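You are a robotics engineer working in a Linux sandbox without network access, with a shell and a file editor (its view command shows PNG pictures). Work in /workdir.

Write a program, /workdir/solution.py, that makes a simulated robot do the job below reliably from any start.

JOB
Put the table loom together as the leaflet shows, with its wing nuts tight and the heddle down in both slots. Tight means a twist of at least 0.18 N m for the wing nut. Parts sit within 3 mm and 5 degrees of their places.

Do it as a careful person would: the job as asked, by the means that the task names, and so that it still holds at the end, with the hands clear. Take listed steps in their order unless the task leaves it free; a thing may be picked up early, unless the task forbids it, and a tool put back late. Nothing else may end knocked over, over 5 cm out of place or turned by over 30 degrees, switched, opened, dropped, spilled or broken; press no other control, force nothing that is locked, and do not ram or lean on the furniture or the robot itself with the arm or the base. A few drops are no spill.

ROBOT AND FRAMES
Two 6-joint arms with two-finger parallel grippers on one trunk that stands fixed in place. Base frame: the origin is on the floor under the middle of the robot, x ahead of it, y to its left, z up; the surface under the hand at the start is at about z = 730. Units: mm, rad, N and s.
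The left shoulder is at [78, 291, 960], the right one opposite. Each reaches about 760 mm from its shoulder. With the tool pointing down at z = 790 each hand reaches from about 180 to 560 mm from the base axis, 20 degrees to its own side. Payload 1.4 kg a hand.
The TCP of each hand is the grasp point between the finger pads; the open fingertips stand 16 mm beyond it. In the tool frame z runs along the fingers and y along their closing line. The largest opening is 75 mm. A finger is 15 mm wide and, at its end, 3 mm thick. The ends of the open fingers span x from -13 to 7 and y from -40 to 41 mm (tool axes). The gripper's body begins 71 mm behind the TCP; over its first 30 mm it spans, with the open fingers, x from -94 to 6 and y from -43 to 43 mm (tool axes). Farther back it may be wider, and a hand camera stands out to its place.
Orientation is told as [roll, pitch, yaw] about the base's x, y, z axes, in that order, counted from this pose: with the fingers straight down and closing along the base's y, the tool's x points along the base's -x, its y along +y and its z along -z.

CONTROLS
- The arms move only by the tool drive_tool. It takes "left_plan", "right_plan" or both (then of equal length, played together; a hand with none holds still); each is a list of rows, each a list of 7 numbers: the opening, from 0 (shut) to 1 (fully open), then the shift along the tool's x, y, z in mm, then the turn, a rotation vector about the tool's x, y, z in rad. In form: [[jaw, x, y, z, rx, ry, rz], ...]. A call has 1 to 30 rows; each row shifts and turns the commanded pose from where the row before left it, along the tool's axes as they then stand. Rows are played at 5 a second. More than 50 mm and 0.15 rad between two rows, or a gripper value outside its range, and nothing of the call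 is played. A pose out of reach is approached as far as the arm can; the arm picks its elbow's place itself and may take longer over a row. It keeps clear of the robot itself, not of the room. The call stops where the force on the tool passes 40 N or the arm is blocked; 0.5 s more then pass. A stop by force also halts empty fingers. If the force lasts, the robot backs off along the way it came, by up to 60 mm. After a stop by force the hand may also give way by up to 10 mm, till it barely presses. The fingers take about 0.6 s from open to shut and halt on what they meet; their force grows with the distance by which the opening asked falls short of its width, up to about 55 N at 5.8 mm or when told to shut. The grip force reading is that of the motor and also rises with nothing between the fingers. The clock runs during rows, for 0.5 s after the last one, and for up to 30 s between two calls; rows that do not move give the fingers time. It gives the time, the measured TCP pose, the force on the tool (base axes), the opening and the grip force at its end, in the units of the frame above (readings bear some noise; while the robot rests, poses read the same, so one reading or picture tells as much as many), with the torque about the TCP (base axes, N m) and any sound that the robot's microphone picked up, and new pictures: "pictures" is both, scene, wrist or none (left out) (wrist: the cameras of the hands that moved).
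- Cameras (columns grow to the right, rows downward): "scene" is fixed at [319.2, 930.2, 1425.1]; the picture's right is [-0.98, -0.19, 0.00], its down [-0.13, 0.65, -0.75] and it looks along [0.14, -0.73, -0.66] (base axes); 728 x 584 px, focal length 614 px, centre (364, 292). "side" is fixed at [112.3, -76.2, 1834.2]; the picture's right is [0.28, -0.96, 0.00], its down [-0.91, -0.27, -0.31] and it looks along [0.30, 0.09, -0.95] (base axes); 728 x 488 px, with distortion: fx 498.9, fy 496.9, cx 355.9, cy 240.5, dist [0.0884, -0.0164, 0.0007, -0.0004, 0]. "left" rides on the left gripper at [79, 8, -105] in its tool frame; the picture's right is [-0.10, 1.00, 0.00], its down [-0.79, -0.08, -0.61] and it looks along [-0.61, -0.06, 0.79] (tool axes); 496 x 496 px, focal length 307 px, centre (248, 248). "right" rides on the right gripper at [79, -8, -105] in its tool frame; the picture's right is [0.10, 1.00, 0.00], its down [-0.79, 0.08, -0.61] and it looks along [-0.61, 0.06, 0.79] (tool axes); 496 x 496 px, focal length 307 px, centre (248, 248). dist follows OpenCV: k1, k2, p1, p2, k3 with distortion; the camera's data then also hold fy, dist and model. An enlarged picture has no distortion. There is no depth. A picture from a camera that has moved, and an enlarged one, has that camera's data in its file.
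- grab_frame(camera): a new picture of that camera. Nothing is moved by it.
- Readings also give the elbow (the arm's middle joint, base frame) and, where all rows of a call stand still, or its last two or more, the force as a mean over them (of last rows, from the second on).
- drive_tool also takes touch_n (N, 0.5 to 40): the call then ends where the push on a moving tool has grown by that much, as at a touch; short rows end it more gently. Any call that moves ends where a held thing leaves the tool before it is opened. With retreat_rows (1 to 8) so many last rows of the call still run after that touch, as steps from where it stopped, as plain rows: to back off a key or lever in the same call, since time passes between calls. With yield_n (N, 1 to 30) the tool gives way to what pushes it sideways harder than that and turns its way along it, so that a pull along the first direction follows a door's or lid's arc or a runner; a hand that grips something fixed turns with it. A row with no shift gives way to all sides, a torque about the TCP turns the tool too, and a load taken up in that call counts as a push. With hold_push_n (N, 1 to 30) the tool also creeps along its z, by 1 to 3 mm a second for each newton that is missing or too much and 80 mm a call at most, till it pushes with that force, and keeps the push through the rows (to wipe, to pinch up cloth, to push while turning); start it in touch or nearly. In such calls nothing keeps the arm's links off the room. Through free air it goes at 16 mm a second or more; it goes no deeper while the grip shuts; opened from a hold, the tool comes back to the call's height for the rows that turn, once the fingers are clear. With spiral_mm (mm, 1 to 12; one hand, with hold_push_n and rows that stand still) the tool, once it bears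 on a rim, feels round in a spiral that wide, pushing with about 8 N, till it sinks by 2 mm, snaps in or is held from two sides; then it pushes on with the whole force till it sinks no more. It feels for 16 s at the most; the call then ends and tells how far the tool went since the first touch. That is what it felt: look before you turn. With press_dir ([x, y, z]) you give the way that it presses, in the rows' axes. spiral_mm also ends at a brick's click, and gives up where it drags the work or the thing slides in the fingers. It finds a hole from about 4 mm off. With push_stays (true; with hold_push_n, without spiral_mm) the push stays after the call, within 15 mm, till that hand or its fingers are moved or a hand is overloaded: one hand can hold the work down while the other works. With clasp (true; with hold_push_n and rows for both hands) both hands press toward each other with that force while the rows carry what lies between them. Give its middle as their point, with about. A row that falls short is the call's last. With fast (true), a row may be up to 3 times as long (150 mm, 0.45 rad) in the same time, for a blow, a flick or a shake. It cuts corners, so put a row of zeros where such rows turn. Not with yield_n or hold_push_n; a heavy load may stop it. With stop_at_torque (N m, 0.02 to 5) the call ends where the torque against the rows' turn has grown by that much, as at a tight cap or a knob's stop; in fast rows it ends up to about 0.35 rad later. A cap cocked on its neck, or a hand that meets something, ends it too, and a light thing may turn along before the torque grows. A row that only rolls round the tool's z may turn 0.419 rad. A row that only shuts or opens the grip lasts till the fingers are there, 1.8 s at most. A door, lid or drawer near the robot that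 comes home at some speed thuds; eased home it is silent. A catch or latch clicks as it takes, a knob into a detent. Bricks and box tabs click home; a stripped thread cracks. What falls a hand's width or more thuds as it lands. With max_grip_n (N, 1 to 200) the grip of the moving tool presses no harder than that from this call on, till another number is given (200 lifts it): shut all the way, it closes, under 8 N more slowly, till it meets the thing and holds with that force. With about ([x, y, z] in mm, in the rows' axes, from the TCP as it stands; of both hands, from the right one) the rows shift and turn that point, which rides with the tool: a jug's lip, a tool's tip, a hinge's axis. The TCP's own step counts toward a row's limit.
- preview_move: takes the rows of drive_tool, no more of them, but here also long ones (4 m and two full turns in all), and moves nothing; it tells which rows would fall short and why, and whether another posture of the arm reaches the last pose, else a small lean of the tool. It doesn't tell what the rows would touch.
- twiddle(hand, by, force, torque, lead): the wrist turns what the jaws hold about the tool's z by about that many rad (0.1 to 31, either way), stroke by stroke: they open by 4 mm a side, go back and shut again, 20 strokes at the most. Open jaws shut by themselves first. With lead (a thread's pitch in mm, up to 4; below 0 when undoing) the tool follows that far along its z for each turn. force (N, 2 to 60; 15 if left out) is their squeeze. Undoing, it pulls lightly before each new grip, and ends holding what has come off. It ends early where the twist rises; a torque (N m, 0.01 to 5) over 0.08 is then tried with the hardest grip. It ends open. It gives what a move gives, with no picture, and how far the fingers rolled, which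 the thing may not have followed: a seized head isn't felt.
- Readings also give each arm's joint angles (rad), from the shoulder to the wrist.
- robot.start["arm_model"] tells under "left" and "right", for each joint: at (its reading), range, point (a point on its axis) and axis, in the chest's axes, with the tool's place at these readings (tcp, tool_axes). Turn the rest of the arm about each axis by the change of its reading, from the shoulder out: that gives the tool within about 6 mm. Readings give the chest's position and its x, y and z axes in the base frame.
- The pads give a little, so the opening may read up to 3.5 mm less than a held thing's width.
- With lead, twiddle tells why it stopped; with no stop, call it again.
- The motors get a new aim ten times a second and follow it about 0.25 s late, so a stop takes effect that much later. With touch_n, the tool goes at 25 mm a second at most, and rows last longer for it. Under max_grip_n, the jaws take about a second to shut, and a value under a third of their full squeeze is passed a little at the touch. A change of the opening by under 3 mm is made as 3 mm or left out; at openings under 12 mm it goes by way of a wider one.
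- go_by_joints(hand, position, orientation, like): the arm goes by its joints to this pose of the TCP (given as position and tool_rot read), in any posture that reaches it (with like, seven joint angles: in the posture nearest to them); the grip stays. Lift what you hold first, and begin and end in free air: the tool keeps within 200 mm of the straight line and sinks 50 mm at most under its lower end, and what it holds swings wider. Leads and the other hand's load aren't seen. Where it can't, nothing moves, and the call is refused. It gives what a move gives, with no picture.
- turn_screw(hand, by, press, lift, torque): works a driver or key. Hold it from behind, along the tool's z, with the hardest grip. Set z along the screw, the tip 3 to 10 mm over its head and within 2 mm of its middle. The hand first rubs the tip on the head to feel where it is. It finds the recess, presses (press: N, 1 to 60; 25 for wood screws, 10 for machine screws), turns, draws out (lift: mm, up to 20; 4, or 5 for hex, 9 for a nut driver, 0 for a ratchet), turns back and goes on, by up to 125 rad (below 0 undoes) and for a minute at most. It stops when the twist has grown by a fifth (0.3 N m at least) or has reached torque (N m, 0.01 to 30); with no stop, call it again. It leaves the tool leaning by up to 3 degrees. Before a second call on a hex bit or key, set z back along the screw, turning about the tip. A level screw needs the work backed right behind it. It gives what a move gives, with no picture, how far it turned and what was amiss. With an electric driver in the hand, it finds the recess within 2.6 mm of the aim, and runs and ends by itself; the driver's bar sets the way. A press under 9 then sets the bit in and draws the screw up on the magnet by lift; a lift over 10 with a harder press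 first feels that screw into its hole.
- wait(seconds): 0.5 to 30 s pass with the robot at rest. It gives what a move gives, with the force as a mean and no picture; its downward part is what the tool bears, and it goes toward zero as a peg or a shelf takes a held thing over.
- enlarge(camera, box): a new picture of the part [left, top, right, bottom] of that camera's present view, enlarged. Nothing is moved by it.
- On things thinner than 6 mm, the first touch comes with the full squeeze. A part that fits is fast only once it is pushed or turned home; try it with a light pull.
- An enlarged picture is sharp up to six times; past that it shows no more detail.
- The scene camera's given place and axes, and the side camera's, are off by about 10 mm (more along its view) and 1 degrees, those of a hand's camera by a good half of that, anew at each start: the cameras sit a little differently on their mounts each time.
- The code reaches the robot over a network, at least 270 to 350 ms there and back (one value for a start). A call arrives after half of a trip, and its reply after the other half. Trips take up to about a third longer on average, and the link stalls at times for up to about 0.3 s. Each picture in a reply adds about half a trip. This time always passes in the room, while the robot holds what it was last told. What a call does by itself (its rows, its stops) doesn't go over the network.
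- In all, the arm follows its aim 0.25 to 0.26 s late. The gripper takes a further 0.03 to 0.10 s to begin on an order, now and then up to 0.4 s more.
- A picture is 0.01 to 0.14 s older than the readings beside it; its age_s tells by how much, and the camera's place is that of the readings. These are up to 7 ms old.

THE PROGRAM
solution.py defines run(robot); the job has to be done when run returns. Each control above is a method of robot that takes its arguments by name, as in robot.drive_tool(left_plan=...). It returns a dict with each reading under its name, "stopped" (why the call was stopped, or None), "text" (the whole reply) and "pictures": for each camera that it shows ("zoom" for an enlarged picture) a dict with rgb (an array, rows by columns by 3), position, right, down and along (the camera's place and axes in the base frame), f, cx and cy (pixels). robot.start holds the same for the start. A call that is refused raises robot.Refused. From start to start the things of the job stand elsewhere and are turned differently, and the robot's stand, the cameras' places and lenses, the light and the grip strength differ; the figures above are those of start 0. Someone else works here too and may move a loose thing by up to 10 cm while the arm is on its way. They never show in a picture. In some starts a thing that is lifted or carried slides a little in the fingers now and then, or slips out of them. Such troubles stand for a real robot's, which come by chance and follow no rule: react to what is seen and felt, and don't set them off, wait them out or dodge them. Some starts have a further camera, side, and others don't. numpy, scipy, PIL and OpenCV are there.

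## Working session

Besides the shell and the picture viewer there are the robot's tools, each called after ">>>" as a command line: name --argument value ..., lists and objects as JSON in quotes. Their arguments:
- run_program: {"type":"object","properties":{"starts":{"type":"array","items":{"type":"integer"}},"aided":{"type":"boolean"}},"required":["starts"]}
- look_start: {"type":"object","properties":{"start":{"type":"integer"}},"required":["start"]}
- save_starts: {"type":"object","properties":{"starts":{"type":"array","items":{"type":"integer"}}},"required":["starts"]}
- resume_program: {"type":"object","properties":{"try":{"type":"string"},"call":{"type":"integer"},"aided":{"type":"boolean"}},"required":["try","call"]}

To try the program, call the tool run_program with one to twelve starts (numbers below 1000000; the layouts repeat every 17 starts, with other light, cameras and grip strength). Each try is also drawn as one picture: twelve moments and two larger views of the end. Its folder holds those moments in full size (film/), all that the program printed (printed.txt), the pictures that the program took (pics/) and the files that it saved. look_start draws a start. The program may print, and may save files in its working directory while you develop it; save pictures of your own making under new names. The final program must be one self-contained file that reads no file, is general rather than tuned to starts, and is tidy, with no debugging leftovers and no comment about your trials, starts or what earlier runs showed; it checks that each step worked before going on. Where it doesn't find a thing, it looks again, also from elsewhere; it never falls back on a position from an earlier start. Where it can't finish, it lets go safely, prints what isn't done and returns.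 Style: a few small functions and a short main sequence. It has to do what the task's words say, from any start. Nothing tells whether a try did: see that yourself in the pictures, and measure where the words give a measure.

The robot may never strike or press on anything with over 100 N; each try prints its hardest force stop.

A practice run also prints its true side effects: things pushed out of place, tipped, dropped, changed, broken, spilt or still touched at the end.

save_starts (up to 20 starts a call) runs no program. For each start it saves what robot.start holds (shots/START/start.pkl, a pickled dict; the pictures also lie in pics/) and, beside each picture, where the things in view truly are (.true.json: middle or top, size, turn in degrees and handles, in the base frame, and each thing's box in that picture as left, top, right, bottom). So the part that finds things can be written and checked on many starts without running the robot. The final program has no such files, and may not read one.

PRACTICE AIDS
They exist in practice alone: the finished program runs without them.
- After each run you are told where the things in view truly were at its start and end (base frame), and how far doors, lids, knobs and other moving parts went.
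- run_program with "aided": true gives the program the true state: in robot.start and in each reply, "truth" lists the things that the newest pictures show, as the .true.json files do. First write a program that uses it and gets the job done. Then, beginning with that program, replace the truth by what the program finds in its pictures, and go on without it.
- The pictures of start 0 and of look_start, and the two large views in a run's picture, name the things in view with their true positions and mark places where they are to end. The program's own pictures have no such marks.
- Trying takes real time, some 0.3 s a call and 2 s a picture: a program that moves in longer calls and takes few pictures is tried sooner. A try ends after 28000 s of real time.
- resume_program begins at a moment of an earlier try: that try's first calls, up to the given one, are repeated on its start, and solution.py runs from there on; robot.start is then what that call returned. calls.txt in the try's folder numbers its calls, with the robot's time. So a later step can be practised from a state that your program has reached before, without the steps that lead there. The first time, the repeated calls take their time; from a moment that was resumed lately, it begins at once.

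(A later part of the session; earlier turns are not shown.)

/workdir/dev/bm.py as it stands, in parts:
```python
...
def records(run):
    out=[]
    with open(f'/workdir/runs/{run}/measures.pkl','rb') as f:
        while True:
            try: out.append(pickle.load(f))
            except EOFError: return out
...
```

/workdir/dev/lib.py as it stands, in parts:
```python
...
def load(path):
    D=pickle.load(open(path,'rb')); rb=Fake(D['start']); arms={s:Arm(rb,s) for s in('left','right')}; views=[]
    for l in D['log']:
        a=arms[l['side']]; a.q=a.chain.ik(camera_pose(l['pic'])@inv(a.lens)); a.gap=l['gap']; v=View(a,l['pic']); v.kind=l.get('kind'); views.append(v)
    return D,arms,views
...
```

>>> run_program --starts '[1802,1803,1804,1808,1809,1810,1811,1813,1814,1815,1816,1817]' --aided true

```text
start 1802: the program ran to its end; ended at 3054 s after 1116 calls; force stops 0; side effects: none; picture: runs/048_start1802/film.png
truly, at the start (base frame, mm): loom bed middle [427.0, 194.0, 770.0], turned -96.0 degrees; frame riser middle [474.0, 21.0, 737.0], turned 82.0 degrees; frame riser middle [318.0, -149.0, 737.0], turned 143.0 degrees; frame riser middle [478.0, -78.0, 737.0], turned -104.0 degrees; frame riser middle [400.0, -36.0, 737.0], turned -21.0 degrees; side rail middle [574.0, 489.0, 746.0], turned -81.0 degrees; side rail middle [568.0, 578.0, 746.0], turned -103.0 degrees; warp beam middle [563.0, 369.0, 741.0], turned -1.0 degrees; warp beam middle [482.0, 424.0, 741.0], turned 4.0 degrees; heddle block middle [411.0, 13.0, 751.0], turned 89.0 degrees; heddle block middle [531.0, -130.0, 751.0], turned -89.0 degrees; rigid heddle middle [634.0, 206.0, 772.0], turned -67.0 degrees; wound shuttle middle [383.0, -288.0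, 739.0], turned -173.0 degrees; wing nut middle [619.0, 37.0, 739.0], turned 157.0 degrees; wing nut middle [755.0, -104.0, 739.0], turned 136.0 degrees; wing nut middle [385.0, -177.0, 739.0], turned -39.0 degrees
truly, at the end (base frame, mm): loom bed middle [424.0, 195.0, 770.0], turned -95.0 degrees; frame riser middle [518.0, 292.0, 757.0], turned 16.0 degrees; frame riser middle [330.0, 98.0, 757.0], turned -3.0 degrees; frame riser middle [499.0, 83.0, 757.0], turned -100.0 degrees; frame riser middle [349.0, 307.0, 757.0], turned 105.0 degrees; side rail middle [414.0, 91.0, 780.0], turned -95.0 degrees; side rail middle [434.0, 300.0, 780.0], turned -95.0 degrees; warp beam middle [509.0, 188.0, 793.0], turned -95.0 degrees; warp beam middle [339.0, 203.0, 793.0], turned -95.0 degrees; heddle block middle [433.0, 300.0, 803.0], turned 85.0 degrees; heddle block middle [414.0, 90.0, 803.0], turned -95.0 degrees; rigid heddle middle [423.0, 196.0, 794.0], turned -95.0 degrees; wound shuttle middle [384.0, 198.0, 759.0], turned -95.0 degrees; wing nut middle [518.0, 292.0, 807.0], turned 0.0 degrees; wing nut middle [499.0, 83.0, 807.0], turned 22.0 degrees; wing nut middle [330.0, 98.0, 807.0], turned 111.0 degrees
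Looking again: the riser is not where it should be.
Looking again: the nut is not where it should be.
Looking again: the nut is not where it should be.
Looking again: the nut is not where it should be.
Looking again: the nut is not where it should be.
Looking again: the nut is not where it should be.
Looking again: the nut is not where it should be.
The loom is put together.

start 1803: the program ran to its end; ended at 2153 s after 772 calls; force stops 0; side effects: none; picture: runs/048_start1803/film.png
truly, at the start (base frame, mm): loom bed middle [339.0, 69.0, 770.0], turned -16.0 degrees; frame riser middle [411.0, -158.0, 737.0], turned -62.0 degrees; frame riser middle [359.0, -117.0, 737.0], turned -27.0 degrees; frame riser middle [298.0, -141.0, 737.0], turned -138.0 degrees; frame riser middle [306.0, -360.0, 737.0], turned -72.0 degrees; side rail middle [332.0, 377.0, 746.0], turned 84.0 degrees; side rail middle [366.0, 479.0, 746.0], turned 66.0 degrees; warp beam middle [347.0, 267.0, 741.0], turned 1.0 degrees; warp beam middle [385.0, 316.0, 741.0], turned 3.0 degrees; heddle block middle [313.0, -254.0, 751.0], turned -61.0 degrees; heddle block middle [572.0, -3.0, 751.0], turned -26.0 degrees; rigid heddle middle [557.0, 154.0, 772.0], turned -79.0 degrees; wound shuttle middle [560.0, -278.0, 739.0], turned -91.0 degrees; wing nut middle [516.0, -131.0, 739.0], turned -16.0 degrees; wing nut middle [502.0, -311.0, 739.0], turned -76.0 degrees; wing nut middle [378.0, -410.0, 739.0], turned 122.0 degrees
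truly, at the end (base frame, mm): loom bed middle [337.0, 73.0, 770.0], turned -18.0 degrees; frame riser middle [212.0, 23.0, 757.0], turned -64.0 degrees; frame riser middle [263.0, 186.0, 757.0], turned 78.0 degrees; frame riser middle [463.0, 122.0, 757.0], turned 140.0 degrees; frame riser middle [412.0, -40.0, 757.0], turned 23.0 degrees; side rail middle [237.0, 104.0, 780.0], turned 163.0 degrees; side rail middle [437.0, 40.0, 780.0], turned -17.0 degrees; warp beam middle [362.0, 153.0, 793.0], turned -18.0 degrees; warp beam middle [312.0, -8.0, 793.0], turned -18.0 degrees; heddle block middle [237.0, 104.0, 803.0], turned -17.0 degrees; heddle block middle [437.0, 41.0, 803.0], turned -17.0 degrees; rigid heddle middle [336.0, 73.0, 794.0], turned -17.0 degrees; wound shuttle middle [325.0, 35.0, 759.0], turned -18.0 degrees; wing nut middle [463.0, 122.0, 807.0], turned -56.0 degrees; wing nut middle [411.0, -40.0, 807.0], turned 50.0 degrees; wing nut middle [211.0, 23.0, 807.0], turned 111.0 degrees
Looking again: the beam is not in the hand.
The loom is put together.

start 1804: the program ran to its end; ended at 2620 s after 954 calls; force stops 0; side effects: none; picture: runs/048_start1804/film.png
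truly, at the start (base frame, mm): loom bed middle [322.0, 173.0, 770.0], turned -5.0 degrees; frame riser middle [383.0, -45.0, 737.0], turned -23.0 degrees; frame riser middle [482.0, -211.0, 737.0], turned 137.0 degrees; frame riser middle [402.0, -237.0, 737.0], turned 150.0 degrees; frame riser middle [438.0, 2.0, 737.0], turned -73.0 degrees; side rail middle [307.0, 497.0, 746.0], turned -87.0 degrees; side rail middle [413.0, 588.0, 746.0], turned -63.0 degrees; warp beam middle [359.0, 378.0, 741.0], turned -178.0 degrees; warp beam middle [348.0, 445.0, 741.0], turned 0.0 degrees; heddle block middle [390.0, -130.0, 751.0], turned -165.0 degrees; heddle block middle [308.0, -22.0, 751.0], turned 102.0 degrees; rigid heddle middle [533.0, 147.0, 772.0], turned -101.0 degrees; wound shuttle middle [551.0, -76.0, 739.0], turned -75.0 degrees; wing nut middle [220.0, -15.0, 739.0], turned -149.0 degrees; wing nut middle [204.0, -159.0, 739.0], turned 37.0 degrees; wing nut middle [266.0, -277.0, 739.0], turned -89.0 degrees
truly, at the end (base frame, mm): loom bed middle [341.0, 183.0, 770.0], turned -11.0 degrees; frame riser middle [461.0, 246.0, 757.0], turned -43.0 degrees; frame riser middle [222.0, 120.0, 757.0], turned 66.0 degrees; frame riser middle [428.0, 79.0, 757.0], turned 123.0 degrees; frame riser middle [255.0, 287.0, 757.0], turned 15.0 degrees; side rail middle [239.0, 203.0, 780.0], turned -11.0 degrees; side rail middle [445.0, 162.0, 780.0], turned 169.0 degrees; warp beam middle [359.0, 266.0, 793.0], turned 169.0 degrees; warp beam middle [325.0, 99.0, 793.0], turned -11.0 degrees; heddle block middle [239.0, 204.0, 803.0], turned -11.0 degrees; heddle block middle [445.0, 162.0, 803.0], turned -11.0 degrees; rigid heddle middle [343.0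, 183.0, 794.0], turned -11.0 degrees; wound shuttle middle [334.0, 145.0, 759.0], turned 169.0 degrees; wing nut middle [255.0, 287.0, 807.0], turned 64.0 degrees; wing nut middle [428.0, 79.0, 807.0], turned 113.0 degrees; wing nut middle [461.0, 245.0, 807.0], turned -61.0 degrees
Looking again: the riser is not where it should be.
Looking again: the rail is not in the hand.
The loom is put together.

start 1808: the program ran to its end; ended at 2697 s after 964 calls; force stops 1, the hardest at 40 N; side effects: none; picture: runs/048_start1808/film.png
truly, at the start (base frame, mm): loom bed middle [476.0, 27.0, 770.0], turned -89.0 degrees; frame riser middle [376.0, -371.0, 737.0], turned -86.0 degrees; frame riser middle [642.0, -385.0, 737.0], turned -25.0 degrees; frame riser middle [327.0, -237.0, 737.0], turned -37.0 degrees; frame riser middle [644.0, -197.0, 737.0], turned 145.0 degrees; side rail middle [458.0, 298.0, 746.0], turned 91.0 degrees; side rail middle [442.0, 403.0, 746.0], turned -115.0 degrees; warp beam middle [417.0, 210.0, 741.0], turned -3.0 degrees; warp beam middle [646.0, 341.0, 741.0], turned -85.0 degrees; heddle block middle [366.0, -303.0, 751.0], turned 93.0 degrees; heddle block middle [377.0, -184.0, 751.0], turned -168.0 degrees; rigid heddle middle [672.0, 26.0, 772.0], turned -110.0 degrees; wound shuttle middle [494.0, -203.0, 739.0], turned 171.0 degrees; wing nut middle [610.0, -282.0, 739.0], turned 32.0 degrees; wing nut middle [652.0, -124.0, 739.0], turned 58.0 degrees; wing nut middle [315.0, -126.0, 739.0], turned 132.0 degrees
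truly, at the end (base frame, mm): loom bed middle [464.0, 28.0, 770.0], turned -90.0 degrees; frame riser middle [378.0, -78.0, 757.0], turned -35.0 degrees; frame riser middle [549.0, -77.0, 757.0], turned -93.0 degrees; frame riser middle [549.0, 133.0, 757.0], turned 6.0 degrees; frame riser middle [378.0, 133.0, 757.0], turned -171.0 degrees; side rail middle [464.0, -77.0, 780.0], turned 90.0 degrees; side rail middle [463.0, 132.0, 780.0], turned -90.0 degrees; warp beam middle [379.0, 27.0, 793.0], turned -89.0 degrees; warp beam middle [548.0, 28.0, 793.0], turned 90.0 degrees; heddle block middle [464.0, -78.0, 803.0], turned 90.0 degrees; heddle block middle [463.0, 132.0, 803.0], turned -90.0 degrees; rigid heddle middle [464.0, 28.0, 794.0], turned -90.0 degrees; wound shuttle middle [425.0, 27.0, 759.0], turned -89.0 degrees; wing nut middle [549.0, -77.0, 807.0], turned -85.0 degrees; wing nut middle [378.0, 132.0, 807.0], turned -3.0 degrees; wing nut middle [548.0, 133.0, 807.0], turned 111.0 degrees
Looking again: the riser is not where it should be.
Looking again: the hand does not get at the nut.
Looking again: the hand does not get at the heddle.
The loom is put together.

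start 1809: the program ran to its end; ended at 2093 s after 756 calls; force stops 0; side effects: none; picture: runs/048_start1809/film.png
truly, at the start (base frame, mm): loom bed middle [386.0, 69.0, 770.0], turned -92.0 degrees; frame riser middle [233.0, -81.0, 737.0], turned 20.0 degrees; frame riser middle [241.0, -342.0, 737.0], turned 165.0 degrees; frame riser middle [345.0, -237.0, 737.0], turned -68.0 degrees; frame riser middle [456.0, -203.0, 737.0], turned -109.0 degrees; side rail middle [399.0, 327.0, 746.0], turned 81.0 degrees; side rail middle [379.0, 262.0, 746.0], turned -95.0 degrees; warp beam middle [385.0, 478.0, 741.0], turned -169.0 degrees; warp beam middle [562.0, 331.0, 741.0], turned -82.0 degrees; heddle block middle [379.0, -125.0, 751.0], turned -103.0 degrees; heddle block middle [519.0, -189.0, 751.0], turned -172.0 degrees; rigid heddle middle [543.0, 63.0, 772.0], turned -89.0 degrees; wound shuttle middle [490.0, -324.0, 739.0], turned -130.0 degrees; wing nut middle [612.0, -72.0, 739.0], turned 139.0 degrees; wing nut middle [281.0, -209.0, 739.0], turned -47.0 degrees; wing nut middle [596.0, -183.0, 739.0], turned 62.0 degrees
truly, at the end (base frame, mm): loom bed middle [386.0, 72.0, 770.0], turned -92.0 degrees; frame riser middle [474.0, 174.0, 757.0], turned -43.0 degrees; frame riser middle [305.0, 180.0, 757.0], turned 27.0 degrees; frame riser middle [467.0, -37.0, 757.0], turned 74.0 degrees; frame riser middle [297.0, -31.0, 757.0], turned -55.0 degrees; side rail middle [389.0, 177.0, 780.0], turned 88.0 degrees; side rail middle [382.0, -34.0, 780.0], turned -92.0 degrees; warp beam middle [300.0, 75.0, 793.0], turned 88.0 degrees; warp beam middle [470.0, 68.0, 793.0], turned 88.0 degrees; heddle block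 middle [389.0, 177.0, 803.0], turned -92.0 degrees; heddle block middle [381.0, -34.0, 803.0], turned 88.0 degrees; rigid heddle middle [385.0, 72.0, 794.0], turned -92.0 degrees; wound shuttle middle [347.0, 74.0, 759.0], turned -92.0 degrees; wing nut middle [475.0, 173.0, 807.0], turned -84.0 degrees; wing nut middle [297.0, -30.0, 807.0], turned -6.0 degrees; wing nut middle [305.0, 180.0, 807.0], turned 21.0 degrees
The loom is put together.

start 1810: the program ran to its end; ended at 2824 s after 1083 calls; force stops 1, the hardest at 40 N; side effects: none; picture: runs/048_start1810/film.png
truly, at the start (base frame, mm): loom bed middle [346.0, 69.0, 770.0], turned -83.0 degrees; frame riser middle [338.0, -194.0, 737.0], turned -126.0 degrees; frame riser middle [614.0, -227.0, 737.0], turned 21.0 degrees; frame riser middle [246.0, -337.0, 737.0], turned -163.0 degrees; frame riser middle [291.0, -373.0, 737.0], turned -18.0 degrees; side rail middle [477.0, 388.0, 746.0], turned -79.0 degrees; side rail middle [468.0, 488.0, 746.0], turned -69.0 degrees; warp beam middle [321.0, 260.0, 741.0], turned -3.0 degrees; warp beam middle [360.0, 320.0, 741.0], turned -2.0 degrees; heddle block middle [697.0, -129.0, 751.0], turned 39.0 degrees; heddle block middle [400.0, -393.0, 751.0], turned -26.0 degrees; rigid heddle middle [539.0, 127.0, 772.0], turned -76.0 degrees; wound shuttle middle [397.0, -113.0, 739.0], turned -6.0 degrees; wing nut middle [562.0, -168.0, 739.0], turned -170.0 degrees; wing nut middle [518.0, -92.0, 739.0], turned 152.0 degrees; wing nut middle [263.0, -145.0, 739.0], turned -102.0 degrees
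truly, at the end (base frame, mm): loom bed middle [349.0, 74.0, 770.0], turned -81.0 degrees; frame riser middle [450.0, -16.0, 757.0], turned -17.0 degrees; frame riser middle [415.0, 191.0, 757.0], turned 62.0 degrees; frame riser middle [248.0, 164.0, 757.0], turned -154.0 degrees; frame riser middle [282.0, -44.0, 757.0], turned -8.0 degrees; side rail middle [366.0, -30.0, 780.0], turned -81.0 degrees; side rail middle [332.0, 178.0, 780.0], turned -81.0 degrees; warp beam middle [265.0, 61.0, 793.0], turned -81.0 degrees; warp beam middle [432.0, 88.0, 793.0], turned -81.0 degrees; heddle block middle [332.0, 178.0, 803.0], turned -81.0 degrees; heddle block middle [365.0, -30.0, 803.0], turned 99.0 degrees; rigid heddle middle [348.0, 74.0, 794.0], turned -81.0 degrees; wound shuttle middle [310.0, 67.0, 759.0], turned 100.0 degrees; wing nut middle [248.0, 164.0, 807.0], turned 148.0 degrees; wing nut middle [416.0, 191.0, 807.0], turned 122.0 degrees; wing nut middle [282.0, -43.0, 807.0], turned -165.0 degrees
Looking again: the rail does not go on.
Looking again: the nut is not where it should be.
The loom is put together.

start 1811: the program ran to its end; ended at 2439 s after 886 calls; force stops 0; side effects: none; picture: runs/048_start1811/film.png
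truly, at the start (base frame, mm): loom bed middle [453.0, 116.0, 770.0], turned 108.0 degrees; frame riser middle [387.0, -123.0, 737.0], turned -178.0 degrees; frame riser middle [723.0, -122.0, 737.0], turned -105.0 degrees; frame riser middle [422.0, -313.0, 737.0], turned -93.0 degrees; frame riser middle [463.0, -203.0, 737.0], turned 38.0 degrees; side rail middle [476.0, 440.0, 746.0], turned -86.0 degrees; side rail middle [474.0, 520.0, 746.0], turned -78.0 degrees; warp beam middle [479.0, 332.0, 741.0], turned 0.0 degrees; warp beam middle [553.0, 391.0, 741.0], turned 0.0 degrees; heddle block middle [372.0, -177.0, 751.0], turned 13.0 degrees; heddle block middle [536.0, -133.0, 751.0], turned -5.0 degrees; rigid heddle middle [673.0, 199.0, 772.0], turned -74.0 degrees; wound shuttle middle [638.0, -32.0, 739.0], turned 91.0 degrees; wing nut middle [503.0, -194.0, 739.0], turned 91.0 degrees; wing nut middle [478.0, -346.0, 739.0], turned 43.0 degrees; wing nut middle [478.0, -102.0, 739.0], turned -134.0 degrees
truly, at the end (base frame, mm): loom bed middle [440.0, 115.0, 770.0], turned 106.0 degrees; frame riser middle [492.0, 239.0, 757.0], turned -118.0 degrees; frame riser middle [552.0, 38.0, 757.0], turned 67.0 degrees; frame riser middle [389.0, -10.0, 757.0], turned -148.0 degrees; frame riser middle [329.0, 192.0, 757.0], turned 5.0 degrees; side rail middle [471.0, 14.0, 780.0], turned -74.0 degrees; side rail middle [411.0, 216.0, 780.0], turned -74.0 degrees; warp beam middle [359.0, 91.0, 793.0], turned -73.0 degrees; warp beam middle [521.0, 139.0, 793.0], turned -73.0 degrees; heddle block middle [410.0, 215.0, 803.0], turned 107.0 degrees; heddle block middle [471.0, 14.0, 803.0], turned -73.0 degrees; rigid heddle middle [441.0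, 115.0, 794.0], turned -73.0 degrees; wound shuttle middle [478.0, 126.0, 759.0], turned 106.0 degrees; wing nut middle [389.0, -10.0, 807.0], turned -9.0 degrees; wing nut middle [329.0, 191.0, 807.0], turned 12.0 degrees; wing nut middle [552.0, 38.0, 807.0], turned -165.0 degrees
Looking again: the riser is not where it should be.
The loom is put together.

start 1813: the program ran to its end; ended at 3133 s after 1086 calls; force stops 0; side effects: none; picture: runs/048_start1813/film.png
truly, at the start (base frame, mm): loom bed middle [453.0, -14.0, 770.0], turned 87.0 degrees; frame riser middle [476.0, -215.0, 737.0], turned -10.0 degrees; frame riser middle [445.0, -287.0, 737.0], turned 101.0 degrees; frame riser middle [345.0, -224.0, 737.0], turned 104.0 degrees; frame riser middle [363.0, -425.0, 737.0], turned 11.0 degrees; side rail middle [408.0, 297.0, 746.0], turned -82.0 degrees; side rail middle [640.0, 315.0, 746.0], turned -92.0 degrees; warp beam middle [475.0, 155.0, 741.0], turned -2.0 degrees; warp beam middle [472.0, 219.0, 741.0], turned -4.0 degrees; heddle block middle [604.0, -97.0, 751.0], turned 5.0 degrees; heddle block middle [451.0, -357.0, 751.0], turned -171.0 degrees; rigid heddle middle [659.0, 39.0, 772.0], turned -94.0 degrees; wound shuttle middle [642.0, -253.0, 739.0], turned -164.0 degrees; wing nut middle [301.0, -305.0, 739.0], turned 19.0 degrees; wing nut middle [394.0, -226.0, 739.0], turned 91.0 degrees; wing nut middle [386.0, -274.0, 739.0], turned -90.0 degrees
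truly, at the end (base frame, mm): loom bed middle [466.0, -32.0, 770.0], turned 65.0 degrees; frame riser middle [499.0, -163.0, 757.0], turned -13.0 degrees; frame riser middle [434.0, 99.0, 757.0], turned -122.0 degrees; frame riser middle [588.0, 27.0, 757.0], turned 107.0 degrees; frame riser middle [345.0, -91.0, 757.0], turned 8.0 degrees; side rail middle [511.0, 63.0, 780.0], turned -115.0 degrees; side rail middle [422.0, -127.0, 780.0], turned -115.0 degrees; warp beam middle [543.0, -68.0, 793.0], turned 65.0 degrees; warp beam middle [389.0, 4.0, 793.0], turned -115.0 degrees; heddle block middle [511.0, 63.0, 803.0], turned 65.0 degrees; heddle block middle [422.0, -126.0, 803.0], turned -115.0 degrees; rigid heddle middle [467.0, -30.0, 794.0], turned -115.0 degrees; wound shuttle middle [502.0, -48.0, 759.0], turned -115.0 degrees; wing nut middle [499.0, -163.0, 807.0], turned 161.0 degrees; wing nut middle [345.0, -91.0, 807.0], turned -172.0 degrees; wing nut middle [588.0, 27.0, 813.0], turned 163.0 degrees
Looking again: the bed is not where it was.
Looking again: the bed is not where it was.
Not done: tightening a nut

start 1814: the program ran to its end; ended at 2259 s after 871 calls; force stops 0; side effects: none; picture: runs/048_start1814/film.png
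truly, at the start (base frame, mm): loom bed middle [471.0, 119.0, 770.0], turned -94.0 degrees; frame riser middle [624.0, 21.0, 737.0], turned 176.0 degrees; frame riser middle [457.0, -151.0, 737.0], turned -48.0 degrees; frame riser middle [428.0, -265.0, 737.0], turned 53.0 degrees; frame riser middle [502.0, -228.0, 737.0], turned 70.0 degrees; side rail middle [511.0, 482.0, 746.0], turned -108.0 degrees; side rail middle [524.0, 565.0, 746.0], turned -96.0 degrees; warp beam middle [474.0, 326.0, 741.0], turned -2.0 degrees; warp beam middle [464.0, 380.0, 741.0], turned -3.0 degrees; heddle block middle [567.0, -135.0, 751.0], turned -25.0 degrees; heddle block middle [354.0, -66.0, 751.0], turned 174.0 degrees; rigid heddle middle [648.0, 208.0, 772.0], turned -88.0 degrees; wound shuttle middle [647.0, -199.0, 739.0], turned 74.0 degrees; wing nut middle [553.0, -48.0, 739.0], turned 174.0 degrees; wing nut middle [386.0, -133.0, 739.0], turned 3.0 degrees; wing nut middle [403.0, -61.0, 739.0], turned -109.0 degrees
truly, at the end (base frame, mm): loom bed middle [465.0, 135.0, 770.0], turned -96.0 degrees; frame riser middle [561.0, 231.0, 757.0], turned 173.0 degrees; frame riser middle [391.0, 248.0, 757.0], turned 3.0 degrees; frame riser middle [370.0, 40.0, 757.0], turned 160.0 degrees; frame riser middle [539.0, 22.0, 757.0], turned 101.0 degrees; side rail middle [476.0, 240.0, 780.0], turned -96.0 degrees; side rail middle [454.0, 31.0, 780.0], turned -96.0 degrees; warp beam middle [549.0, 126.0, 793.0], turned 84.0 degrees; warp beam middle [381.0, 144.0, 793.0], turned -96.0 degrees; heddle block middle [455.0, 31.0, 803.0], turned -96.0 degrees; heddle block middle [476.0, 240.0, 803.0], turned -96.0 degrees; rigid heddle middle [466.0, 136.0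, 794.0], turned -96.0 degrees; wound shuttle middle [427.0, 140.0, 759.0], turned -96.0 degrees; wing nut middle [391.0, 248.0, 807.0], turned -55.0 degrees; wing nut middle [369.0, 40.0, 807.0], turned 63.0 degrees; wing nut middle [538.0, 22.0, 807.0], turned -79.0 degrees
The loom is put together.

start 1815: the program ran to its end; ended at 2856 s after 1052 calls; force stops 0; side effects: none; picture: runs/048_start1815/film.png
truly, at the start (base frame, mm): loom bed middle [522.0, 100.0, 770.0], turned -93.0 degrees; frame riser middle [492.0, -408.0, 737.0], turned 33.0 degrees; frame riser middle [452.0, -360.0, 737.0], turned -83.0 degrees; frame riser middle [373.0, 74.0, 737.0], turned -139.0 degrees; frame riser middle [794.0, -228.0, 737.0], turned 78.0 degrees; side rail middle [518.0, 391.0, 746.0], turned -87.0 degrees; side rail middle [613.0, 474.0, 746.0], turned -98.0 degrees; warp beam middle [558.0, 273.0, 741.0], turned -4.0 degrees; warp beam middle [531.0, 337.0, 741.0], turned -2.0 degrees; heddle block middle [489.0, -256.0, 751.0], turned 114.0 degrees; heddle block middle [504.0, -141.0, 751.0], turned -72.0 degrees; rigid heddle middle [689.0, 73.0, 772.0], turned -91.0 degrees; wound shuttle middle [644.0, -217.0, 739.0], turned -77.0 degrees; wing nut middle [371.0, -29.0, 739.0], turned -86.0 degrees; wing nut middle [442.0, -91.0, 739.0], turned 131.0 degrees; wing nut middle [418.0, -293.0, 739.0], turned -80.0 degrees
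truly, at the end (base frame, mm): loom bed middle [453.0, 105.0, 770.0], turned -92.0 degrees; frame riser middle [364.0, 3.0, 757.0], turned 75.0 degrees; frame riser middle [534.0, -3.0, 757.0], turned -67.0 degrees; frame riser middle [371.0, 213.0, 757.0], turned -164.0 degrees; frame riser middle [542.0, 206.0, 757.0], turned -86.0 degrees; side rail middle [457.0, 210.0, 780.0], turned -92.0 degrees; side rail middle [449.0, 0.0, 780.0], turned -92.0 degrees; warp beam middle [538.0, 102.0, 793.0], turned -92.0 degrees; warp beam middle [368.0, 108.0, 793.0], turned -92.0 degrees; heddle block middle [449.0, 0.0, 803.0], turned 86.0 degrees; heddle block middle [457.0, 210.0, 803.0], turned -92.0 degrees; rigid heddle middle [453.0, 104.0, 794.0], turned -92.0 degrees; wound shuttle middle [414.0, 106.0, 759.0], turned -92.0 degrees; wing nut middle [542.0, 207.0, 807.0], turned -164.0 degrees; wing nut middle [372.0, 213.0, 807.0], turned -7.0 degrees; wing nut middle [364.0, 3.0, 807.0], turned 179.0 degrees
Looking again: the nut does not go on.
The loom is put together.

start 1816: the program ran to its end; ended at 2877 s after 1077 calls; force stops 4, the hardest at 40 N; side effects: none; picture: runs/048_start1816/film.png
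truly, at the start (base frame, mm): loom bed middle [470.0, 25.0, 770.0], turned -90.0 degrees; frame riser middle [561.0, -145.0, 737.0], turned -157.0 degrees; frame riser middle [420.0, -362.0, 737.0], turned 169.0 degrees; frame riser middle [324.0, -314.0, 737.0], turned -89.0 degrees; frame riser middle [459.0, -159.0, 737.0], turned 127.0 degrees; side rail middle [500.0, 328.0, 746.0], turned -93.0 degrees; side rail middle [484.0, 385.0, 746.0], turned -92.0 degrees; warp beam middle [502.0, 453.0, 741.0], turned 179.0 degrees; warp beam middle [553.0, 246.0, 741.0], turned -6.0 degrees; heddle block middle [394.0, -441.0, 751.0], turned -163.0 degrees; heddle block middle [449.0, -248.0, 751.0], turned -132.0 degrees; rigid heddle middle [653.0, 46.0, 772.0], turned -83.0 degrees; wound shuttle middle [591.0, -227.0, 739.0], turned -163.0 degrees; wing nut middle [321.0, 43.0, 739.0], turned -155.0 degrees; wing nut middle [717.0, -155.0, 739.0], turned -51.0 degrees; wing nut middle [365.0, -248.0, 739.0], turned -93.0 degrees
truly, at the end (base frame, mm): loom bed middle [470.0, 28.0, 770.0], turned -90.0 degrees; frame riser middle [554.0, -77.0, 757.0], turned -142.0 degrees; frame riser middle [386.0, 134.0, 757.0], turned -144.0 degrees; frame riser middle [384.0, -75.0, 757.0], turned -62.0 degrees; frame riser middle [556.0, 132.0, 757.0], turned 161.0 degrees; side rail middle [469.0, -76.0, 780.0], turned -91.0 degrees; side rail middle [471.0, 133.0, 780.0], turned -91.0 degrees; warp beam middle [384.0, 29.0, 793.0], turned 90.0 degrees; warp beam middle [555.0, 27.0, 793.0], turned -90.0 degrees; heddle block middle [471.0, 133.0, 803.0], turned -91.0 degrees; heddle block middle [469.0, -76.0, 803.0], turned -91.0 degrees; rigid heddle middle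 [470.0, 28.0, 794.0], turned -91.0 degrees; wound shuttle middle [431.0, 28.0, 759.0], turned -91.0 degrees; wing nut middle [385.0, 134.0, 807.0], turned -73.0 degrees; wing nut middle [555.0, 133.0, 807.0], turned -116.0 degrees; wing nut middle [384.0, -76.0, 807.0], turned 174.0 degrees
Looking again: the beam does not go on.
Looking again: the fingers have missed the nut.
Looking again: the hand does not get at the nut.
The loom is put together.

start 1817: the program ran to its end; ended at 2324 s after 839 calls; force stops 0; side effects: none; picture: runs/048_start1817/film.png
truly, at the start (base frame, mm): loom bed middle [370.0, 89.0, 770.0], turned -90.0 degrees; frame riser middle [273.0, -96.0, 737.0], turned -165.0 degrees; frame riser middle [347.0, -183.0, 737.0], turned -114.0 degrees; frame riser middle [438.0, -367.0, 737.0], turned 69.0 degrees; frame riser middle [411.0, -207.0, 737.0], turned 169.0 degrees; side rail middle [352.0, 393.0, 746.0], turned -88.0 degrees; side rail middle [313.0, 493.0, 746.0], turned -91.0 degrees; warp beam middle [361.0, 267.0, 741.0], turned 0.0 degrees; warp beam middle [337.0, 330.0, 741.0], turned -7.0 degrees; heddle block middle [275.0, -285.0, 751.0], turned -36.0 degrees; heddle block middle [222.0, -25.0, 751.0], turned 24.0 degrees; rigid heddle middle [536.0, 145.0, 772.0], turned -80.0 degrees; wound shuttle middle [542.0, -187.0, 739.0], turned -55.0 degrees; wing nut middle [302.0, -401.0, 739.0], turned -78.0 degrees; wing nut middle [417.0, -144.0, 739.0], turned -72.0 degrees; wing nut middle [366.0, -125.0, 739.0], turned -117.0 degrees
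truly, at the end (base frame, mm): loom bed middle [370.0, 89.0, 770.0], turned -90.0 degrees; frame riser middle [285.0, 194.0, 757.0], turned -161.0 degrees; frame riser middle [455.0, 194.0, 757.0], turned -68.0 degrees; frame riser middle [285.0, -17.0, 757.0], turned 84.0 degrees; frame riser middle [455.0, -16.0, 757.0], turned 153.0 degrees; side rail middle [371.0, -16.0, 780.0], turned -90.0 degrees; side rail middle [370.0, 194.0, 780.0], turned -90.0 degrees; warp beam middle [285.0, 88.0, 793.0], turned -90.0 degrees; warp beam middle [455.0, 89.0, 793.0], turned -90.0 degrees; heddle block middle [370.0, -16.0, 803.0], turned -90.0 degrees; heddle block middle [370.0, 194.0, 803.0], turned -90.0 degrees; rigid heddle middle [369.0, 89.0, 794.0], turned -90.0 degrees; wound shuttle middle [331.0, 90.0, 759.0], turned 90.0 degrees; wing nut middle [285.0, -16.0, 807.0], turned 3.0 degrees; wing nut middle [455.0, -16.0, 807.0], turned 157.0 degrees; wing nut middle [454.0, 194.0, 807.0], turned 112.0 degrees
Looking again: the hand does not get at the shuttle.
Looking again: the shuttle is not where it should be.
The loom is put together.
```

```bash
cd /workdir; cat dev/notes.py; grep -an "TROUBLE\|TIGHTEN\|HALT\|TOW\|bed now\|bed goal" runs/048_start1813/notes.txt | cut -c1-260
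```

```text
import sys,re,glob
run,lo,hi=sys.argv[1],int(sys.argv[2]),int(sys.argv[3]); w=int(sys.argv[4]) if len(sys.argv)>4 else 130
L=open(glob.glob(f'runs/*{run}*/notes.txt')[-1] if not run.startswith('0') else f'runs/{run}/notes.txt').read().split('\n')
h=''; out=''
for i,l in enumerate(L[lo-1:hi],lo):
    l=re.sub(r'\s+',' ',l).replace('[ ','[').replace(' ]',']')
    if l.startswith((' bed',' end','spare')): continue
    if l.startswith(' show'): h+=' #'+l.split()[1]; continue
    if l.startswith(' held'): h+=' |'+l; continue
    if l.startswith('found'): out+=' '+l[6:]; continue
    if l.startswith(('stroke','sound','down','lag')): out+=f'\n{i} {l[:w]}{h}'; h=''
    else: out+=h+f'\n{i} {l[:w]}'; h=''
print(out+h)
65:HALT stopped in row 9 (right hand): the force on the tool changed by as much as was asked; the commanded pose now lies on the row's line, as far along as the tool got []
67:HALT stopped in row 7 (right hand): the force on the tool changed by as much as was asked; the commanded pose now lies on the row's line, as far along as the tool got []
118:HALT stopped in row 10 (right hand): the force on the tool changed by as much as was asked; the commanded pose now lies on the row's line, as far along as the tool got []
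306:TIGHTEN right 0 0.0 0.3 call 332
366:HALT stopped in row 17 (right hand): the torque grew by the amount asked; the commanded pose is now the measured one []
370:TROUBLE the bed is not where it was call 380 bed[472, -34, 770] 73/0; riser[522, -159, 757] -5/0; riser[421, 90, 757] -114/0; riser[584, 41, 757] 115/0; riser[360, -110, 757] 16/0; rail[503, 66, 780] -107/0; rail[441, -135, 780] -107/0; beam[553, -60, 793]
379:TIGHTEN right 0 0.0 0.3 call 415
429:TIGHTEN right 0.12 0.0 0.24 call 466
492:TIGHTEN right 0.12 0.0 0.29 call 514
504:HALT stopped in row 9 (right hand): the held thing left the tool; the commanded pose is now the measured one []
511:HALT None ["right hand out of reach, approached as far as the arm can: row 1 (row 1: the arm can't take that pose from this posture; short by 0.0 mm and 0.07 rad)"]
537:TIGHTEN left 0 0.0 0.3 call 557
597:HALT stopped in row 18 (left hand): the torque grew by the amount asked; the commanded pose is now the measured one []
601:TROUBLE the bed is not where it was call 608 bed[467, -34, 770] 64/0; riser[497, -166, 757] -14/0; riser[437, 97, 757] -123/0; riser[590, 22, 757] 105/0; riser[344, -91, 757] 6/0; rail[514, 60, 780] -116/0; rail[421, -128, 780] -116/0; beam[543, -72, 793] 
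607:TIGHTEN left 0 0.0 0.3 call 643
644:TIGHTEN right 0 0.1 -0.1 call 687
655:TIGHTEN left 0.24 0.0 -0.1 call 694
816:TIGHTEN right 0.2 0.2 -0.1 call 820
```

```bash
cd /workdir; grep -an "TROUBLE\|found\|spare\|PLAN" runs/048_start1802/notes.txt | cut -c1-150 | tail -62
```

```text
426:TROUBLE the nut is not where it should be call 470 bed[426, 194, 770] -96/0; riser[523, 289, 757] 15/0; riser[331, 99, 757] -4/0; riser[500, 81, 7
428:found heddle [639. 208. 738.] 0.58
429:found block [413.  14. 730.] 0.43
430:found block [ 534. -132.  730.] 0.36
431:found nut [626.  36. 730.] 0.28
432:found nut [ 269. -531.  730.] 0.26
433:found nut [ 267. -428.  730.] 0.24
434:spare nut [ 690. -204.  730.] 0.24
435:spare nut [ 758. -107.  730.] 0.22
436:spare block [806.  78. 730.] 0.22
437:spare nut [ 268. -488.  730.] 0.22
438:PLAN nut right [ 269. -531.] [502.  83. 804.] 0.9 1.01 call 505 t 8514.22
442:TROUBLE the nut is not where it should be call 509 bed[426, 194, 770] -96/0; riser[523, 289, 757] 15/0; riser[331, 99, 757] -4/0; riser[500, 81, 7
444:found heddle [639. 208. 738.] 0.62
445:found block [414.  14. 730.] 0.41
446:found block [ 531. -132.  730.] 0.36
447:found nut [ 692. -203.  730.] 0.31
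448:found nut [626.  36. 730.] 0.28
449:found nut [ 268. -419.  730.] 0.25
450:spare nut [ 760. -105.  730.] 0.24
451:spare block [804.  78. 730.] 0.24
452:spare nut [ 269. -529.  730.] 0.22
453:spare nut [ 269. -499.  730.] 0.22
454:PLAN nut right [ 268. -419.] [503.  81. 804.] 0.9 1.82 call 544 t 8593.68
458:TROUBLE the nut is not where it should be call 548 bed[426, 194, 770] -96/0; riser[523, 289, 757] 15/0; riser[331, 99, 757] -4/0; riser[500, 81, 7
460:found heddle [639. 208. 738.] 0.58
461:found block [414.  14. 730.] 0.44
462:found block [ 533. -132.  730.] 0.38
463:found nut [ 690. -204.  730.] 0.29
464:found nut [626.  37. 730.] 0.29
465:found nut [ 755. -107.  730.] 0.24
466:spare nut [ 271. -484.  730.] 0.22
467:spare nut [ 272. -514.  730.] 0.21
468:PLAN nut right [ 690. -204.] [320.  20. 730.] 1.32 1.3 call 583 t 8664.75
486:TROUBLE the nut is not where it should be call 599 bed[426, 194, 770] -96/0; riser[523, 289, 757] 15/0; riser[331, 99, 757] -4/0; riser[500, 81, 7
488:found heddle [639. 208. 738.] 0.53
489:found block [413.  14. 730.] 0.43
490:found block [ 534. -131.  730.] 0.36
491:found nut [626.  36. 730.] 0.27
492:found nut [ 681. -202.  730.] 0.23
493:found nut [ 270. -486.  730.] 0.22
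494:spare nut [ 271. -516.  730.] 0.22
495:spare nut [ 757. -105.  730.] 0.21
496:PLAN nut right [ 270. -486.] [503.  82. 804.] 0.9 2.95 call 635 t 8758.66
500:TROUBLE the nut is not where it should be call 639 bed[426, 194, 770] -96/0; riser[523, 289, 757] 15/0; riser[331, 99, 757] -4/0; riser[500, 81, 7
502:found heddle [639. 208. 738.] 0.54
503:found block [414.  14. 730.] 0.46
504:found block [ 534. -132.  730.] 0.35
505:found nut [626.  36. 730.] 0.27
506:found nut [ 757. -106.  730.] 0.23
507:found nut [ 682. -203.  730.] 0.22
508:spare nut [ 271. -528.  730.] 0.22
509:spare block [770.  83. 730.] 0.21
510:PLAN nut right [ 682. -203.] [320.  20. 730.] 1.12 1.36 call 674 t 8830.48
531:PLAN nut left [328.  25.] [359. 310. 804.] 0.0 0.0 call 700 t 8875.2
626:PLAN nut left [626.  36.] [360. 520. 730.] 1.91 1.96 call 789 t 9083.59
645:PLAN nut left [368. 528.] [527. 296. 804.] 0.0 0.06 call 812 t 9123.14
746:PLAN nut right [ 757. -106.] [340.  20. 730.] 4.12 4.2 call 898 t 9404.42
764:PLAN nut left [347.  27.] [503.  88. 804.] 0.0 0.18 call 923 t 9441.98
877:PLAN block left [414.  14.] [437. 301. 782.] 0.0 0.0 call 1021 t 9690.35
900:PLAN block right [ 534. -132.] [418.  95. 782.] 0.68 0.84 call 1046 t 9735.74
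927:PLAN heddle left [639. 208.] [429. 195. 760.] 0.49 0.6 call 1076 t 9796.78
```

```bash
cd /workdir; python dev/notes.py 048_start1813 300 380 170; python dev/notes.py 048_start1813 575 660 170
```

```text
301 lag [0.18 1.23 -2.61] #69
305 stroke nut 0 [0.95 0.21 -7. 0.71 -0.55 -0.69] [-7. -7.] F [-0.7, -0.5, 5.3] err [0.1 -1.4 -2. 0.] | held 0.46 [0.27 0.5 1.4 -0.24 0.02 0.63] 13.3 #70
306 TIGHTEN right 0 0.0 0.3 call 332 #71
309 nut 0.61 5.54 17.37 ['nut[362, -114, 813] 18/0']
310  turn 0.0 [0.65 -0.21 -1.43] T -0.09 48.4 t 8114.25 call 335 #72
313 nut 0.59 5.43 17.11 ['nut[362, -114, 813] 18/0']
314  turn 0.0 [-0.63 -0.24 0.23] T -0.03 19.4 t 8120.23 call 339 #73
317 nut 0.53 5.56 149.74 ['nut[362, -114, 813] -30/0']
318  turn 0.0 [-4.15 1.97 0.7] T 0.0 19.1 t 8133.92 call 342 #74
321 nut 0.44 5.01 147.69 ['nut[362, -114, 812] 158/0']
322  turn 0.0 [-3.85 1.85 0.41] T -0.02 19.3 t 8149.68 call 345 #75
325 nut 0.44 4.54 159.68 ['nut[362, -114, 812] -22/0']
326  turn 0.0 [-3.46 1.6 -0.63] T 0.02 18.7 t 8164.57 call 348 #76
329 nut 0.58 4.14 156.42 ['nut[362, -114, 811] 157/0']
330  turn 0.0 [-2.94 1.06 -0.13] T 0.01 18.9 t 8177.58 call 351 #77
333 nut 0.61 3.71 157.42 ['nut[362, -114, 811] -22/0']
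334  turn 0.0 [-4.14 2.05 -0.57] T -0.02 19.1 t 8189.94 call 354 #78
337 nut 0.6 3.23 160.09 ['nut[362, -114, 810] 160/0']
338  turn 0.0 [-3.17 1.47 -0.49] T -0.02 19.3 t 8204.12 call 357 #79
341 nut 0.6 2.74 157.38 ['nut[362, -114, 810] -22/0']
342  turn 0.0 [-4.55 2.77 -0.32] T 0.01 18.7 t 8218.15 call 360 #80
345 nut 0.55 2.19 158.91 ['nut[362, -114, 809] 159/0']
346  turn 0.0 [-3.93 1.92 -0.88] T -0.03 19.1 t 8232.82 call 363 #81
349 nut 0.57 1.88 158.64 ['nut[362, -114, 809] -21/0']
350  turn 0.0 [-3.88 1.8 0.02] T -0.05 19.3 t 8247.08 call 366 #82
353 nut 0.57 1.02 159.09 ['nut[362, -114, 808] 159/0']
354  turn 0.0 [-4.16 2.07 0.] T -0.02 19.4 t 8262.67 call 369 #83
357 nut 0.61 0.55 159.91 ['nut[362, -114, 808] -20/0']
358  turn 0.0 [-4.05 1.66 -0.39] T 0.0 18.7 t 8279.38 call 372 #84
361 nut 0.59 0.05 158.29 ['nut[362, -114, 807] 158/0']
362  turn 0.35 [-4.13 2.36 -0.23] T 0.0 19.1 t 8293.29 call 375 #85
365 nut 0.61 -0.25 159.28 ['nut[362, -114, 807] -20/0']
366 HALT stopped in row 17 (right hand): the torque grew by the amount asked; the commanded pose is now the measured one []
367  turn 1.7 [0. 0. 0.] T -0.01 19.4 t 8308.32 call 378 #86
370 TROUBLE the bed is not where it was call 380 bed[472, -34, 770] 73/0; riser[522, -159, 757] -5/0; riser[421, 90, 757] -114/0; riser[584, 41, 757] 115/0; riser[360, -110,  heddle [661. 35. 738.] 0.64 block [451. -362. 730.] 0.54 nut [387. -278. 730.] 0.45 nut [516. -400. 730.] 0.43 nut [303. -308. 730.] 0.41 block [606. -101. 730.] 0.34
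379 TIGHTEN right 0 0.0 0.3 call 415
 #134
576 nut 0.46 2.03 -80.82 []
577  turn 0.0 [-0.82 2.39 -2.39] T -0.02 19.1 t 8834.14 call 591 #135
580 nut 0.45 1.32 -84.7 []
581  turn 0.0 [-0.55 4.73 -3.42] T 0.0 19.3 t 8845.42 call 594 #136
584 nut 0.48 0.81 -78.83 []
585  turn 0.0 [-0.98 3.87 -1.7] T 0.03 19.3 t 8856.19 call 597 #137
588 nut 0.47 0.29 -79.87 []
589  turn 0.35 [-0.84 -0.86 2.62] T 0.07 19.1 t 8866.22 call 600 #138
592 nut 0.37 -0.07 -84.23 []
593  turn 0.7 [-0.74 4.25 -2.98] T -0.02 19.3 t 8876.61 call 603 #139
596 nut 0.5 -0.75 -78.97 []
597 HALT stopped in row 18 (left hand): the torque grew by the amount asked; the commanded pose is now the measured one []
598  turn 2.05 [0. 0. 0.] T 0.36 20.7 t 8887.97 call 606 #140
601 TROUBLE the bed is not where it was call 608 bed[467, -34, 770] 64/0; riser[497, -166, 757] -14/0; riser[437, 97, 757] -123/0; riser[590, 22, 757] 105/0; riser[344, -91,  heddle [661. 35. 738.] 0.65 block [451. -362. 730.] 0.52 nut [386. -278. 730.] 0.46 block [606. -101. 730.] 0.4
607 TIGHTEN left 0 0.0 0.3 call 643 #141
610 nut 0.52 -0.93 -62.63 []
611  turn 0.0 [0.28 0.95 -0.76] T -0.07 47.7 t 8948.52 call 649 #142
614 nut 0.48 -1.07 -63.15 []
615  turn 1.35 [-1.89 4.57 3.96] T 0.2 21.4 t 8954.68 call 653 #143
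618 nut 0.49 -0.83 -63.22 []
619  step 0.15 0.45 31.1 [-2.54 -0.2 -0.86] [-5.9, 3.6, -0.4]
620  turn 1.0 [-2.54 -0.2 -0.86] T 0.45 31.1 t 8963.39 call 659 #144
623 nut 0.52 -0.72 -62.98 []
624 PLAN nut right [386. -278.] [593. 20. 804.] 0.9 1.76 call 662 t 8966.38
625 inspect nut [-1.57 6.31 -6.03] [-1.38 4.94 -4.88] 1.05 0.66 0.55 #145
627 inspect nut [0.35 2.76 -0.36] [0.58 0.73 0.84] 0.05 0.67 0.52 #146
629 rival fallen nut [8.45 1.48 -1.29] -57.65 0.17
630 hover [1.16 0.65 2.4] [0.58 -0.08 1.57] F [0.1, -1.0, 1.0]
631 inspect nut [0.25 2.31 -1.02] [0.39 0.53 -0.21] -0.13 0.65 0.56 #147
633 at grasp [1.24 -0.4 -2.] [1.13 -1.14 -1.55] F [-0.6, -0.8, 3.8]
634 gripped 13.1 14.66
635 lifted 13.0
639 lag [-2.07 -2.23 -3.6] | held 0.58 [1.84 0.02 0.92 -0.88 -2.65 0.83] 13.0 #148
643 stroke nut 0 [1.35 -0.27 -5.02 -0.29 0.3 0.92] [-5.02 -5.02] F [7.2, 5.0, 2.1] err [2. 0.3 -0. 0.] | held 0.62 [2.49 0.24 -0.23 -0.76 -1.13 0.06] 13.0 #149
644 TIGHTEN right 0 0.1 -0.1 call 687 #150
647 nut 0.0 6.0 41.35 ['nut[590, 22, 813] -138/0'] #151
650 nut 0.0 6.0 41.24 ['nut[590, 22, 813] -138/0']
651 side pose right (np.float64(0.3077082938358403), array([470., 22., 958.]), np.float64(1043.8687221704615), array([-190., 152., 195.])) #152
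654 nut 0.6 6.3 40.94 ['nut[590, 22, 813] -138/0']
655 TIGHTEN left 0.24 0.0 -0.1 call 694 #153
658 nut 0.57 6.03 41.06 ['nut[590, 22, 813] -138/0']
659  turn 0.0 [-6.01 2.64 -6.08] T -0.09 48.2 t 9024.7 call 701
```

```bash
cd /workdir; python dev/notes.py 048_start1813 379 536 170 | grep -a "step\|TIGHT\|HALT\|turn [1-9]\|^[0-9]* nut 0.[0-9]* -"; python dev/notes.py 048_start1813 655 900 170 | grep -av "inspect\|rival" | awk 'NR<30 || /TIGHT|HALT|step|PLAN/'
```

```text
379 TIGHTEN right 0 0.0 0.3 call 415 #87
382 nut 0.57 -0.36 -164.08 ['nut[361, -114, 807] -163/0']
386 nut 0.6 -0.36 -163.87 ['nut[361, -114, 807] -163/0']
390 nut 0.57 -0.4 -164.28 ['nut[361, -114, 807] -163/0']
394 nut 0.58 -0.35 -164.24 ['nut[360, -113, 807] -164/0']
395  turn 1.05 [-6.95 4.04 0.67] T 0.13 21.8 t 8402.26 call 430 #91
398 nut 0.6 -0.29 -164.74 ['nut[359, -112, 807] -164/0']
399  step 0.15 0.4 31.3 [-0.46 -1.36 -2.] [-2.1, -3.0, 1.5]
400  turn 1.0 [-0.46 -1.36 -2.] T 0.4 31.3 t 8412.73 call 436 #92
403 nut 0.59 -0.3 -164.66 ['nut[359, -112, 807] -164/0']
429 TIGHTEN right 0.12 0.0 0.24 call 466 #99
485  turn 1.7 [4.71 2.45 -7.59] T 1.2 22.7 t 8660.29 call 509 #113
491 nut 0.6 -0.15 -17.24 ['nut[515, -161, 807] 164/0']
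492 TIGHTEN right 0.12 0.0 0.29 call 514 #115
495 nut 0.61 -0.13 -16.6 ['nut[515, -161, 807] 164/0']
499 nut 0.64 -0.07 -16.19 ['nut[515, -161, 807] 164/0']
503 nut 0.66 -0.12 -16.23 ['nut[515, -161, 807] 164/0']
504 HALT stopped in row 9 (right hand): the held thing left the tool; the commanded pose is now the measured one []
505  turn 1.35 [0. 0. 0.] T -0.07 18.7 t 8684.59 call 525 #118
508 nut 0.62 -0.04 -16.39 ['nut[515, -161, 807] 164/0']
509  step 0.15 0.51 31.1 [-3.47 -2.33 -1.62] [-6.9, -2.1, 0.4]
510  turn 1.0 [-3.47 -2.33 -1.62] T 0.51 31.1 t 8694.45 call 531
511 HALT None ["right hand out of reach, approached as far as the arm can: row 1 (row 1: the arm can't take that pose from this posture; short by 0.0 mm and 0.07 rad)"] #119
514 nut 0.65 -0.24 -16.0 ['nut[515, -161, 807] 164/0']

655 TIGHTEN left 0.24 0.0 -0.1 call 694 #153
658 nut 0.57 6.03 41.06 ['nut[590, 22, 813] -138/0']
659  turn 0.0 [-6.01 2.64 -6.08] T -0.09 48.2 t 9024.7 call 701 #154
662 nut 0.53 6.29 40.79 ['nut[590, 22, 813] -138/0']
663  turn 0.0 [-4.58 0.18 -4.97] T -0.02 19.3 t 9029.05 call 704 #155
666 nut 0.48 6.12 40.98 ['nut[590, 22, 813] -138/0']
667  turn 0.0 [-2.85 -1.08 3.66] T 0.0 19.3 t 9036.24 call 707 #156
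670 nut 0.49 6.15 42.17 ['nut[589, 23, 813] -137/0']
671  turn 0.0 [-0.39 2.01 4.37] T -0.03 19.3 t 9044.19 call 710 #157
674 nut 0.51 6.27 41.78 ['nut[588, 24, 813] -137/0']
675  turn 0.0 [0.11 1.93 -0.9] T -0.01 19.3 t 9050.04 call 713 #158
678 nut 0.51 6.17 41.91 ['nut[588, 24, 813] -137/0']
679  turn 0.0 [-5.46 1.67 -4.4] T -0.07 19.3 t 9055.95 call 716 #159
682 nut 0.52 6.19 41.89 ['nut[588, 24, 813] -137/0']
683  turn 0.0 [-1.45 -0.51 -5.28] T -0.04 19.3 t 9061.17 call 719 #160
686 nut 0.48 6.21 41.99 ['nut[588, 24, 813] -137/0']
687  turn 0.0 [-5.41 0.96 -6.75] T 0.0 19.3 t 9065.69 call 722 #161
690 nut 0.46 6.27 42.01 ['nut[588, 24, 813] -137/0']
691  turn 0.0 [-1.31 -1.36 1.39] T -0.07 19.3 t 9072.28 call 725 #162
694 nut 0.5 6.22 41.76 ['nut[588, 24, 813] -137/0']
695  turn 0.0 [-0.85 -1.07 6.82] T -0.01 19.3 t 9078.36 call 728 #163
698 nut 0.46 6.21 41.88 ['nut[587, 25, 813] -137/0']
699  turn 0.0 [1.35 2. 3.36] T -0.04 19.3 t 9085.05 call 731 #164
702 nut 0.54 6.29 41.62 ['nut[587, 25, 813] -137/0']
703  turn 0.0 [1.05 0.16 6.65] T -0.06 19.3 t 9090.87 call 734 #165
706 nut 0.51 6.24 41.62 ['nut[587, 25, 813] -137/0']
707  turn 0.0 [-0.09 -3.05 1.31] T 0.0 19.3 t 9103.66 call 737 #166
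710 nut 0.46 6.14 42.08 ['nut[587, 25, 813] -137/0']
816 TIGHTEN right 0.2 0.2 -0.1 call 820 #193
```

```bash
cd /workdir; python - <<'E'
import re,glob,pickle
import numpy as np
# bed yaw change per nut swing, from records' truth
for d in sorted(glob.glob('runs/04[68]_start*')):
    recs=[]
    with open(d+'/records.pkl','rb') as f:
        while True:
            try: recs.append(pickle.load(f))
            except EOFError: break
    last=None; out=[]
    for r in recs:
        tb=[t for t in r['truth'] if t['name']=='loom bed']
        if not tb: continue
        cur=(tb[0]['yaw'],*tb[0]['centre'][:2])
        if last and (abs((cur[0]-last[0]+180)%360-180)>1.5 or np.hypot(cur[1]-last[1],cur[2]-last[2])>5): out.append(f"{r['tag']}{r.get('kind','')}@{r['call']}:{(cur[0]-last[0]+180)%360-180:.0f}/{np.hypot(cur[1]-last[1],cur[2]-last[2]):.0f}")
        last=cur
    print(d[5:],' '.join(out))
E
```

```text
046_start1785 
046_start1787 locate@68:-7/23
046_start1788 
046_start1789 
046_start1790 
046_start1791 locate@65:2/6 locate@81:-3/6
046_start1794 locate@65:2/6 locate@78:-3/7
046_start1795 locate@508:-2/6
046_start1797 locate@66:-3/10
046_start1798 locate@106:-10/26 locate@119:8/18 locate@132:7/21 locate@145:-3/7
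046_start1800 
046_start1801 
048_start1802 
048_start1803 
048_start1804 locate@66:-6/23
048_start1808 locate@66:2/6 locate@82:-2/5
048_start1809 
048_start1810 
048_start1811 locate@64:2/6 locate@77:-3/8
048_start1813 locate@380:-13/28 locate@511:-3/3 locate@608:-6/5
048_start1814 locate@65:-2/13
048_start1815 locate@112:-8/22 locate@125:7/16 locate@138:9/23 locate@151:-6/14
048_start1816 
048_start1817 
```

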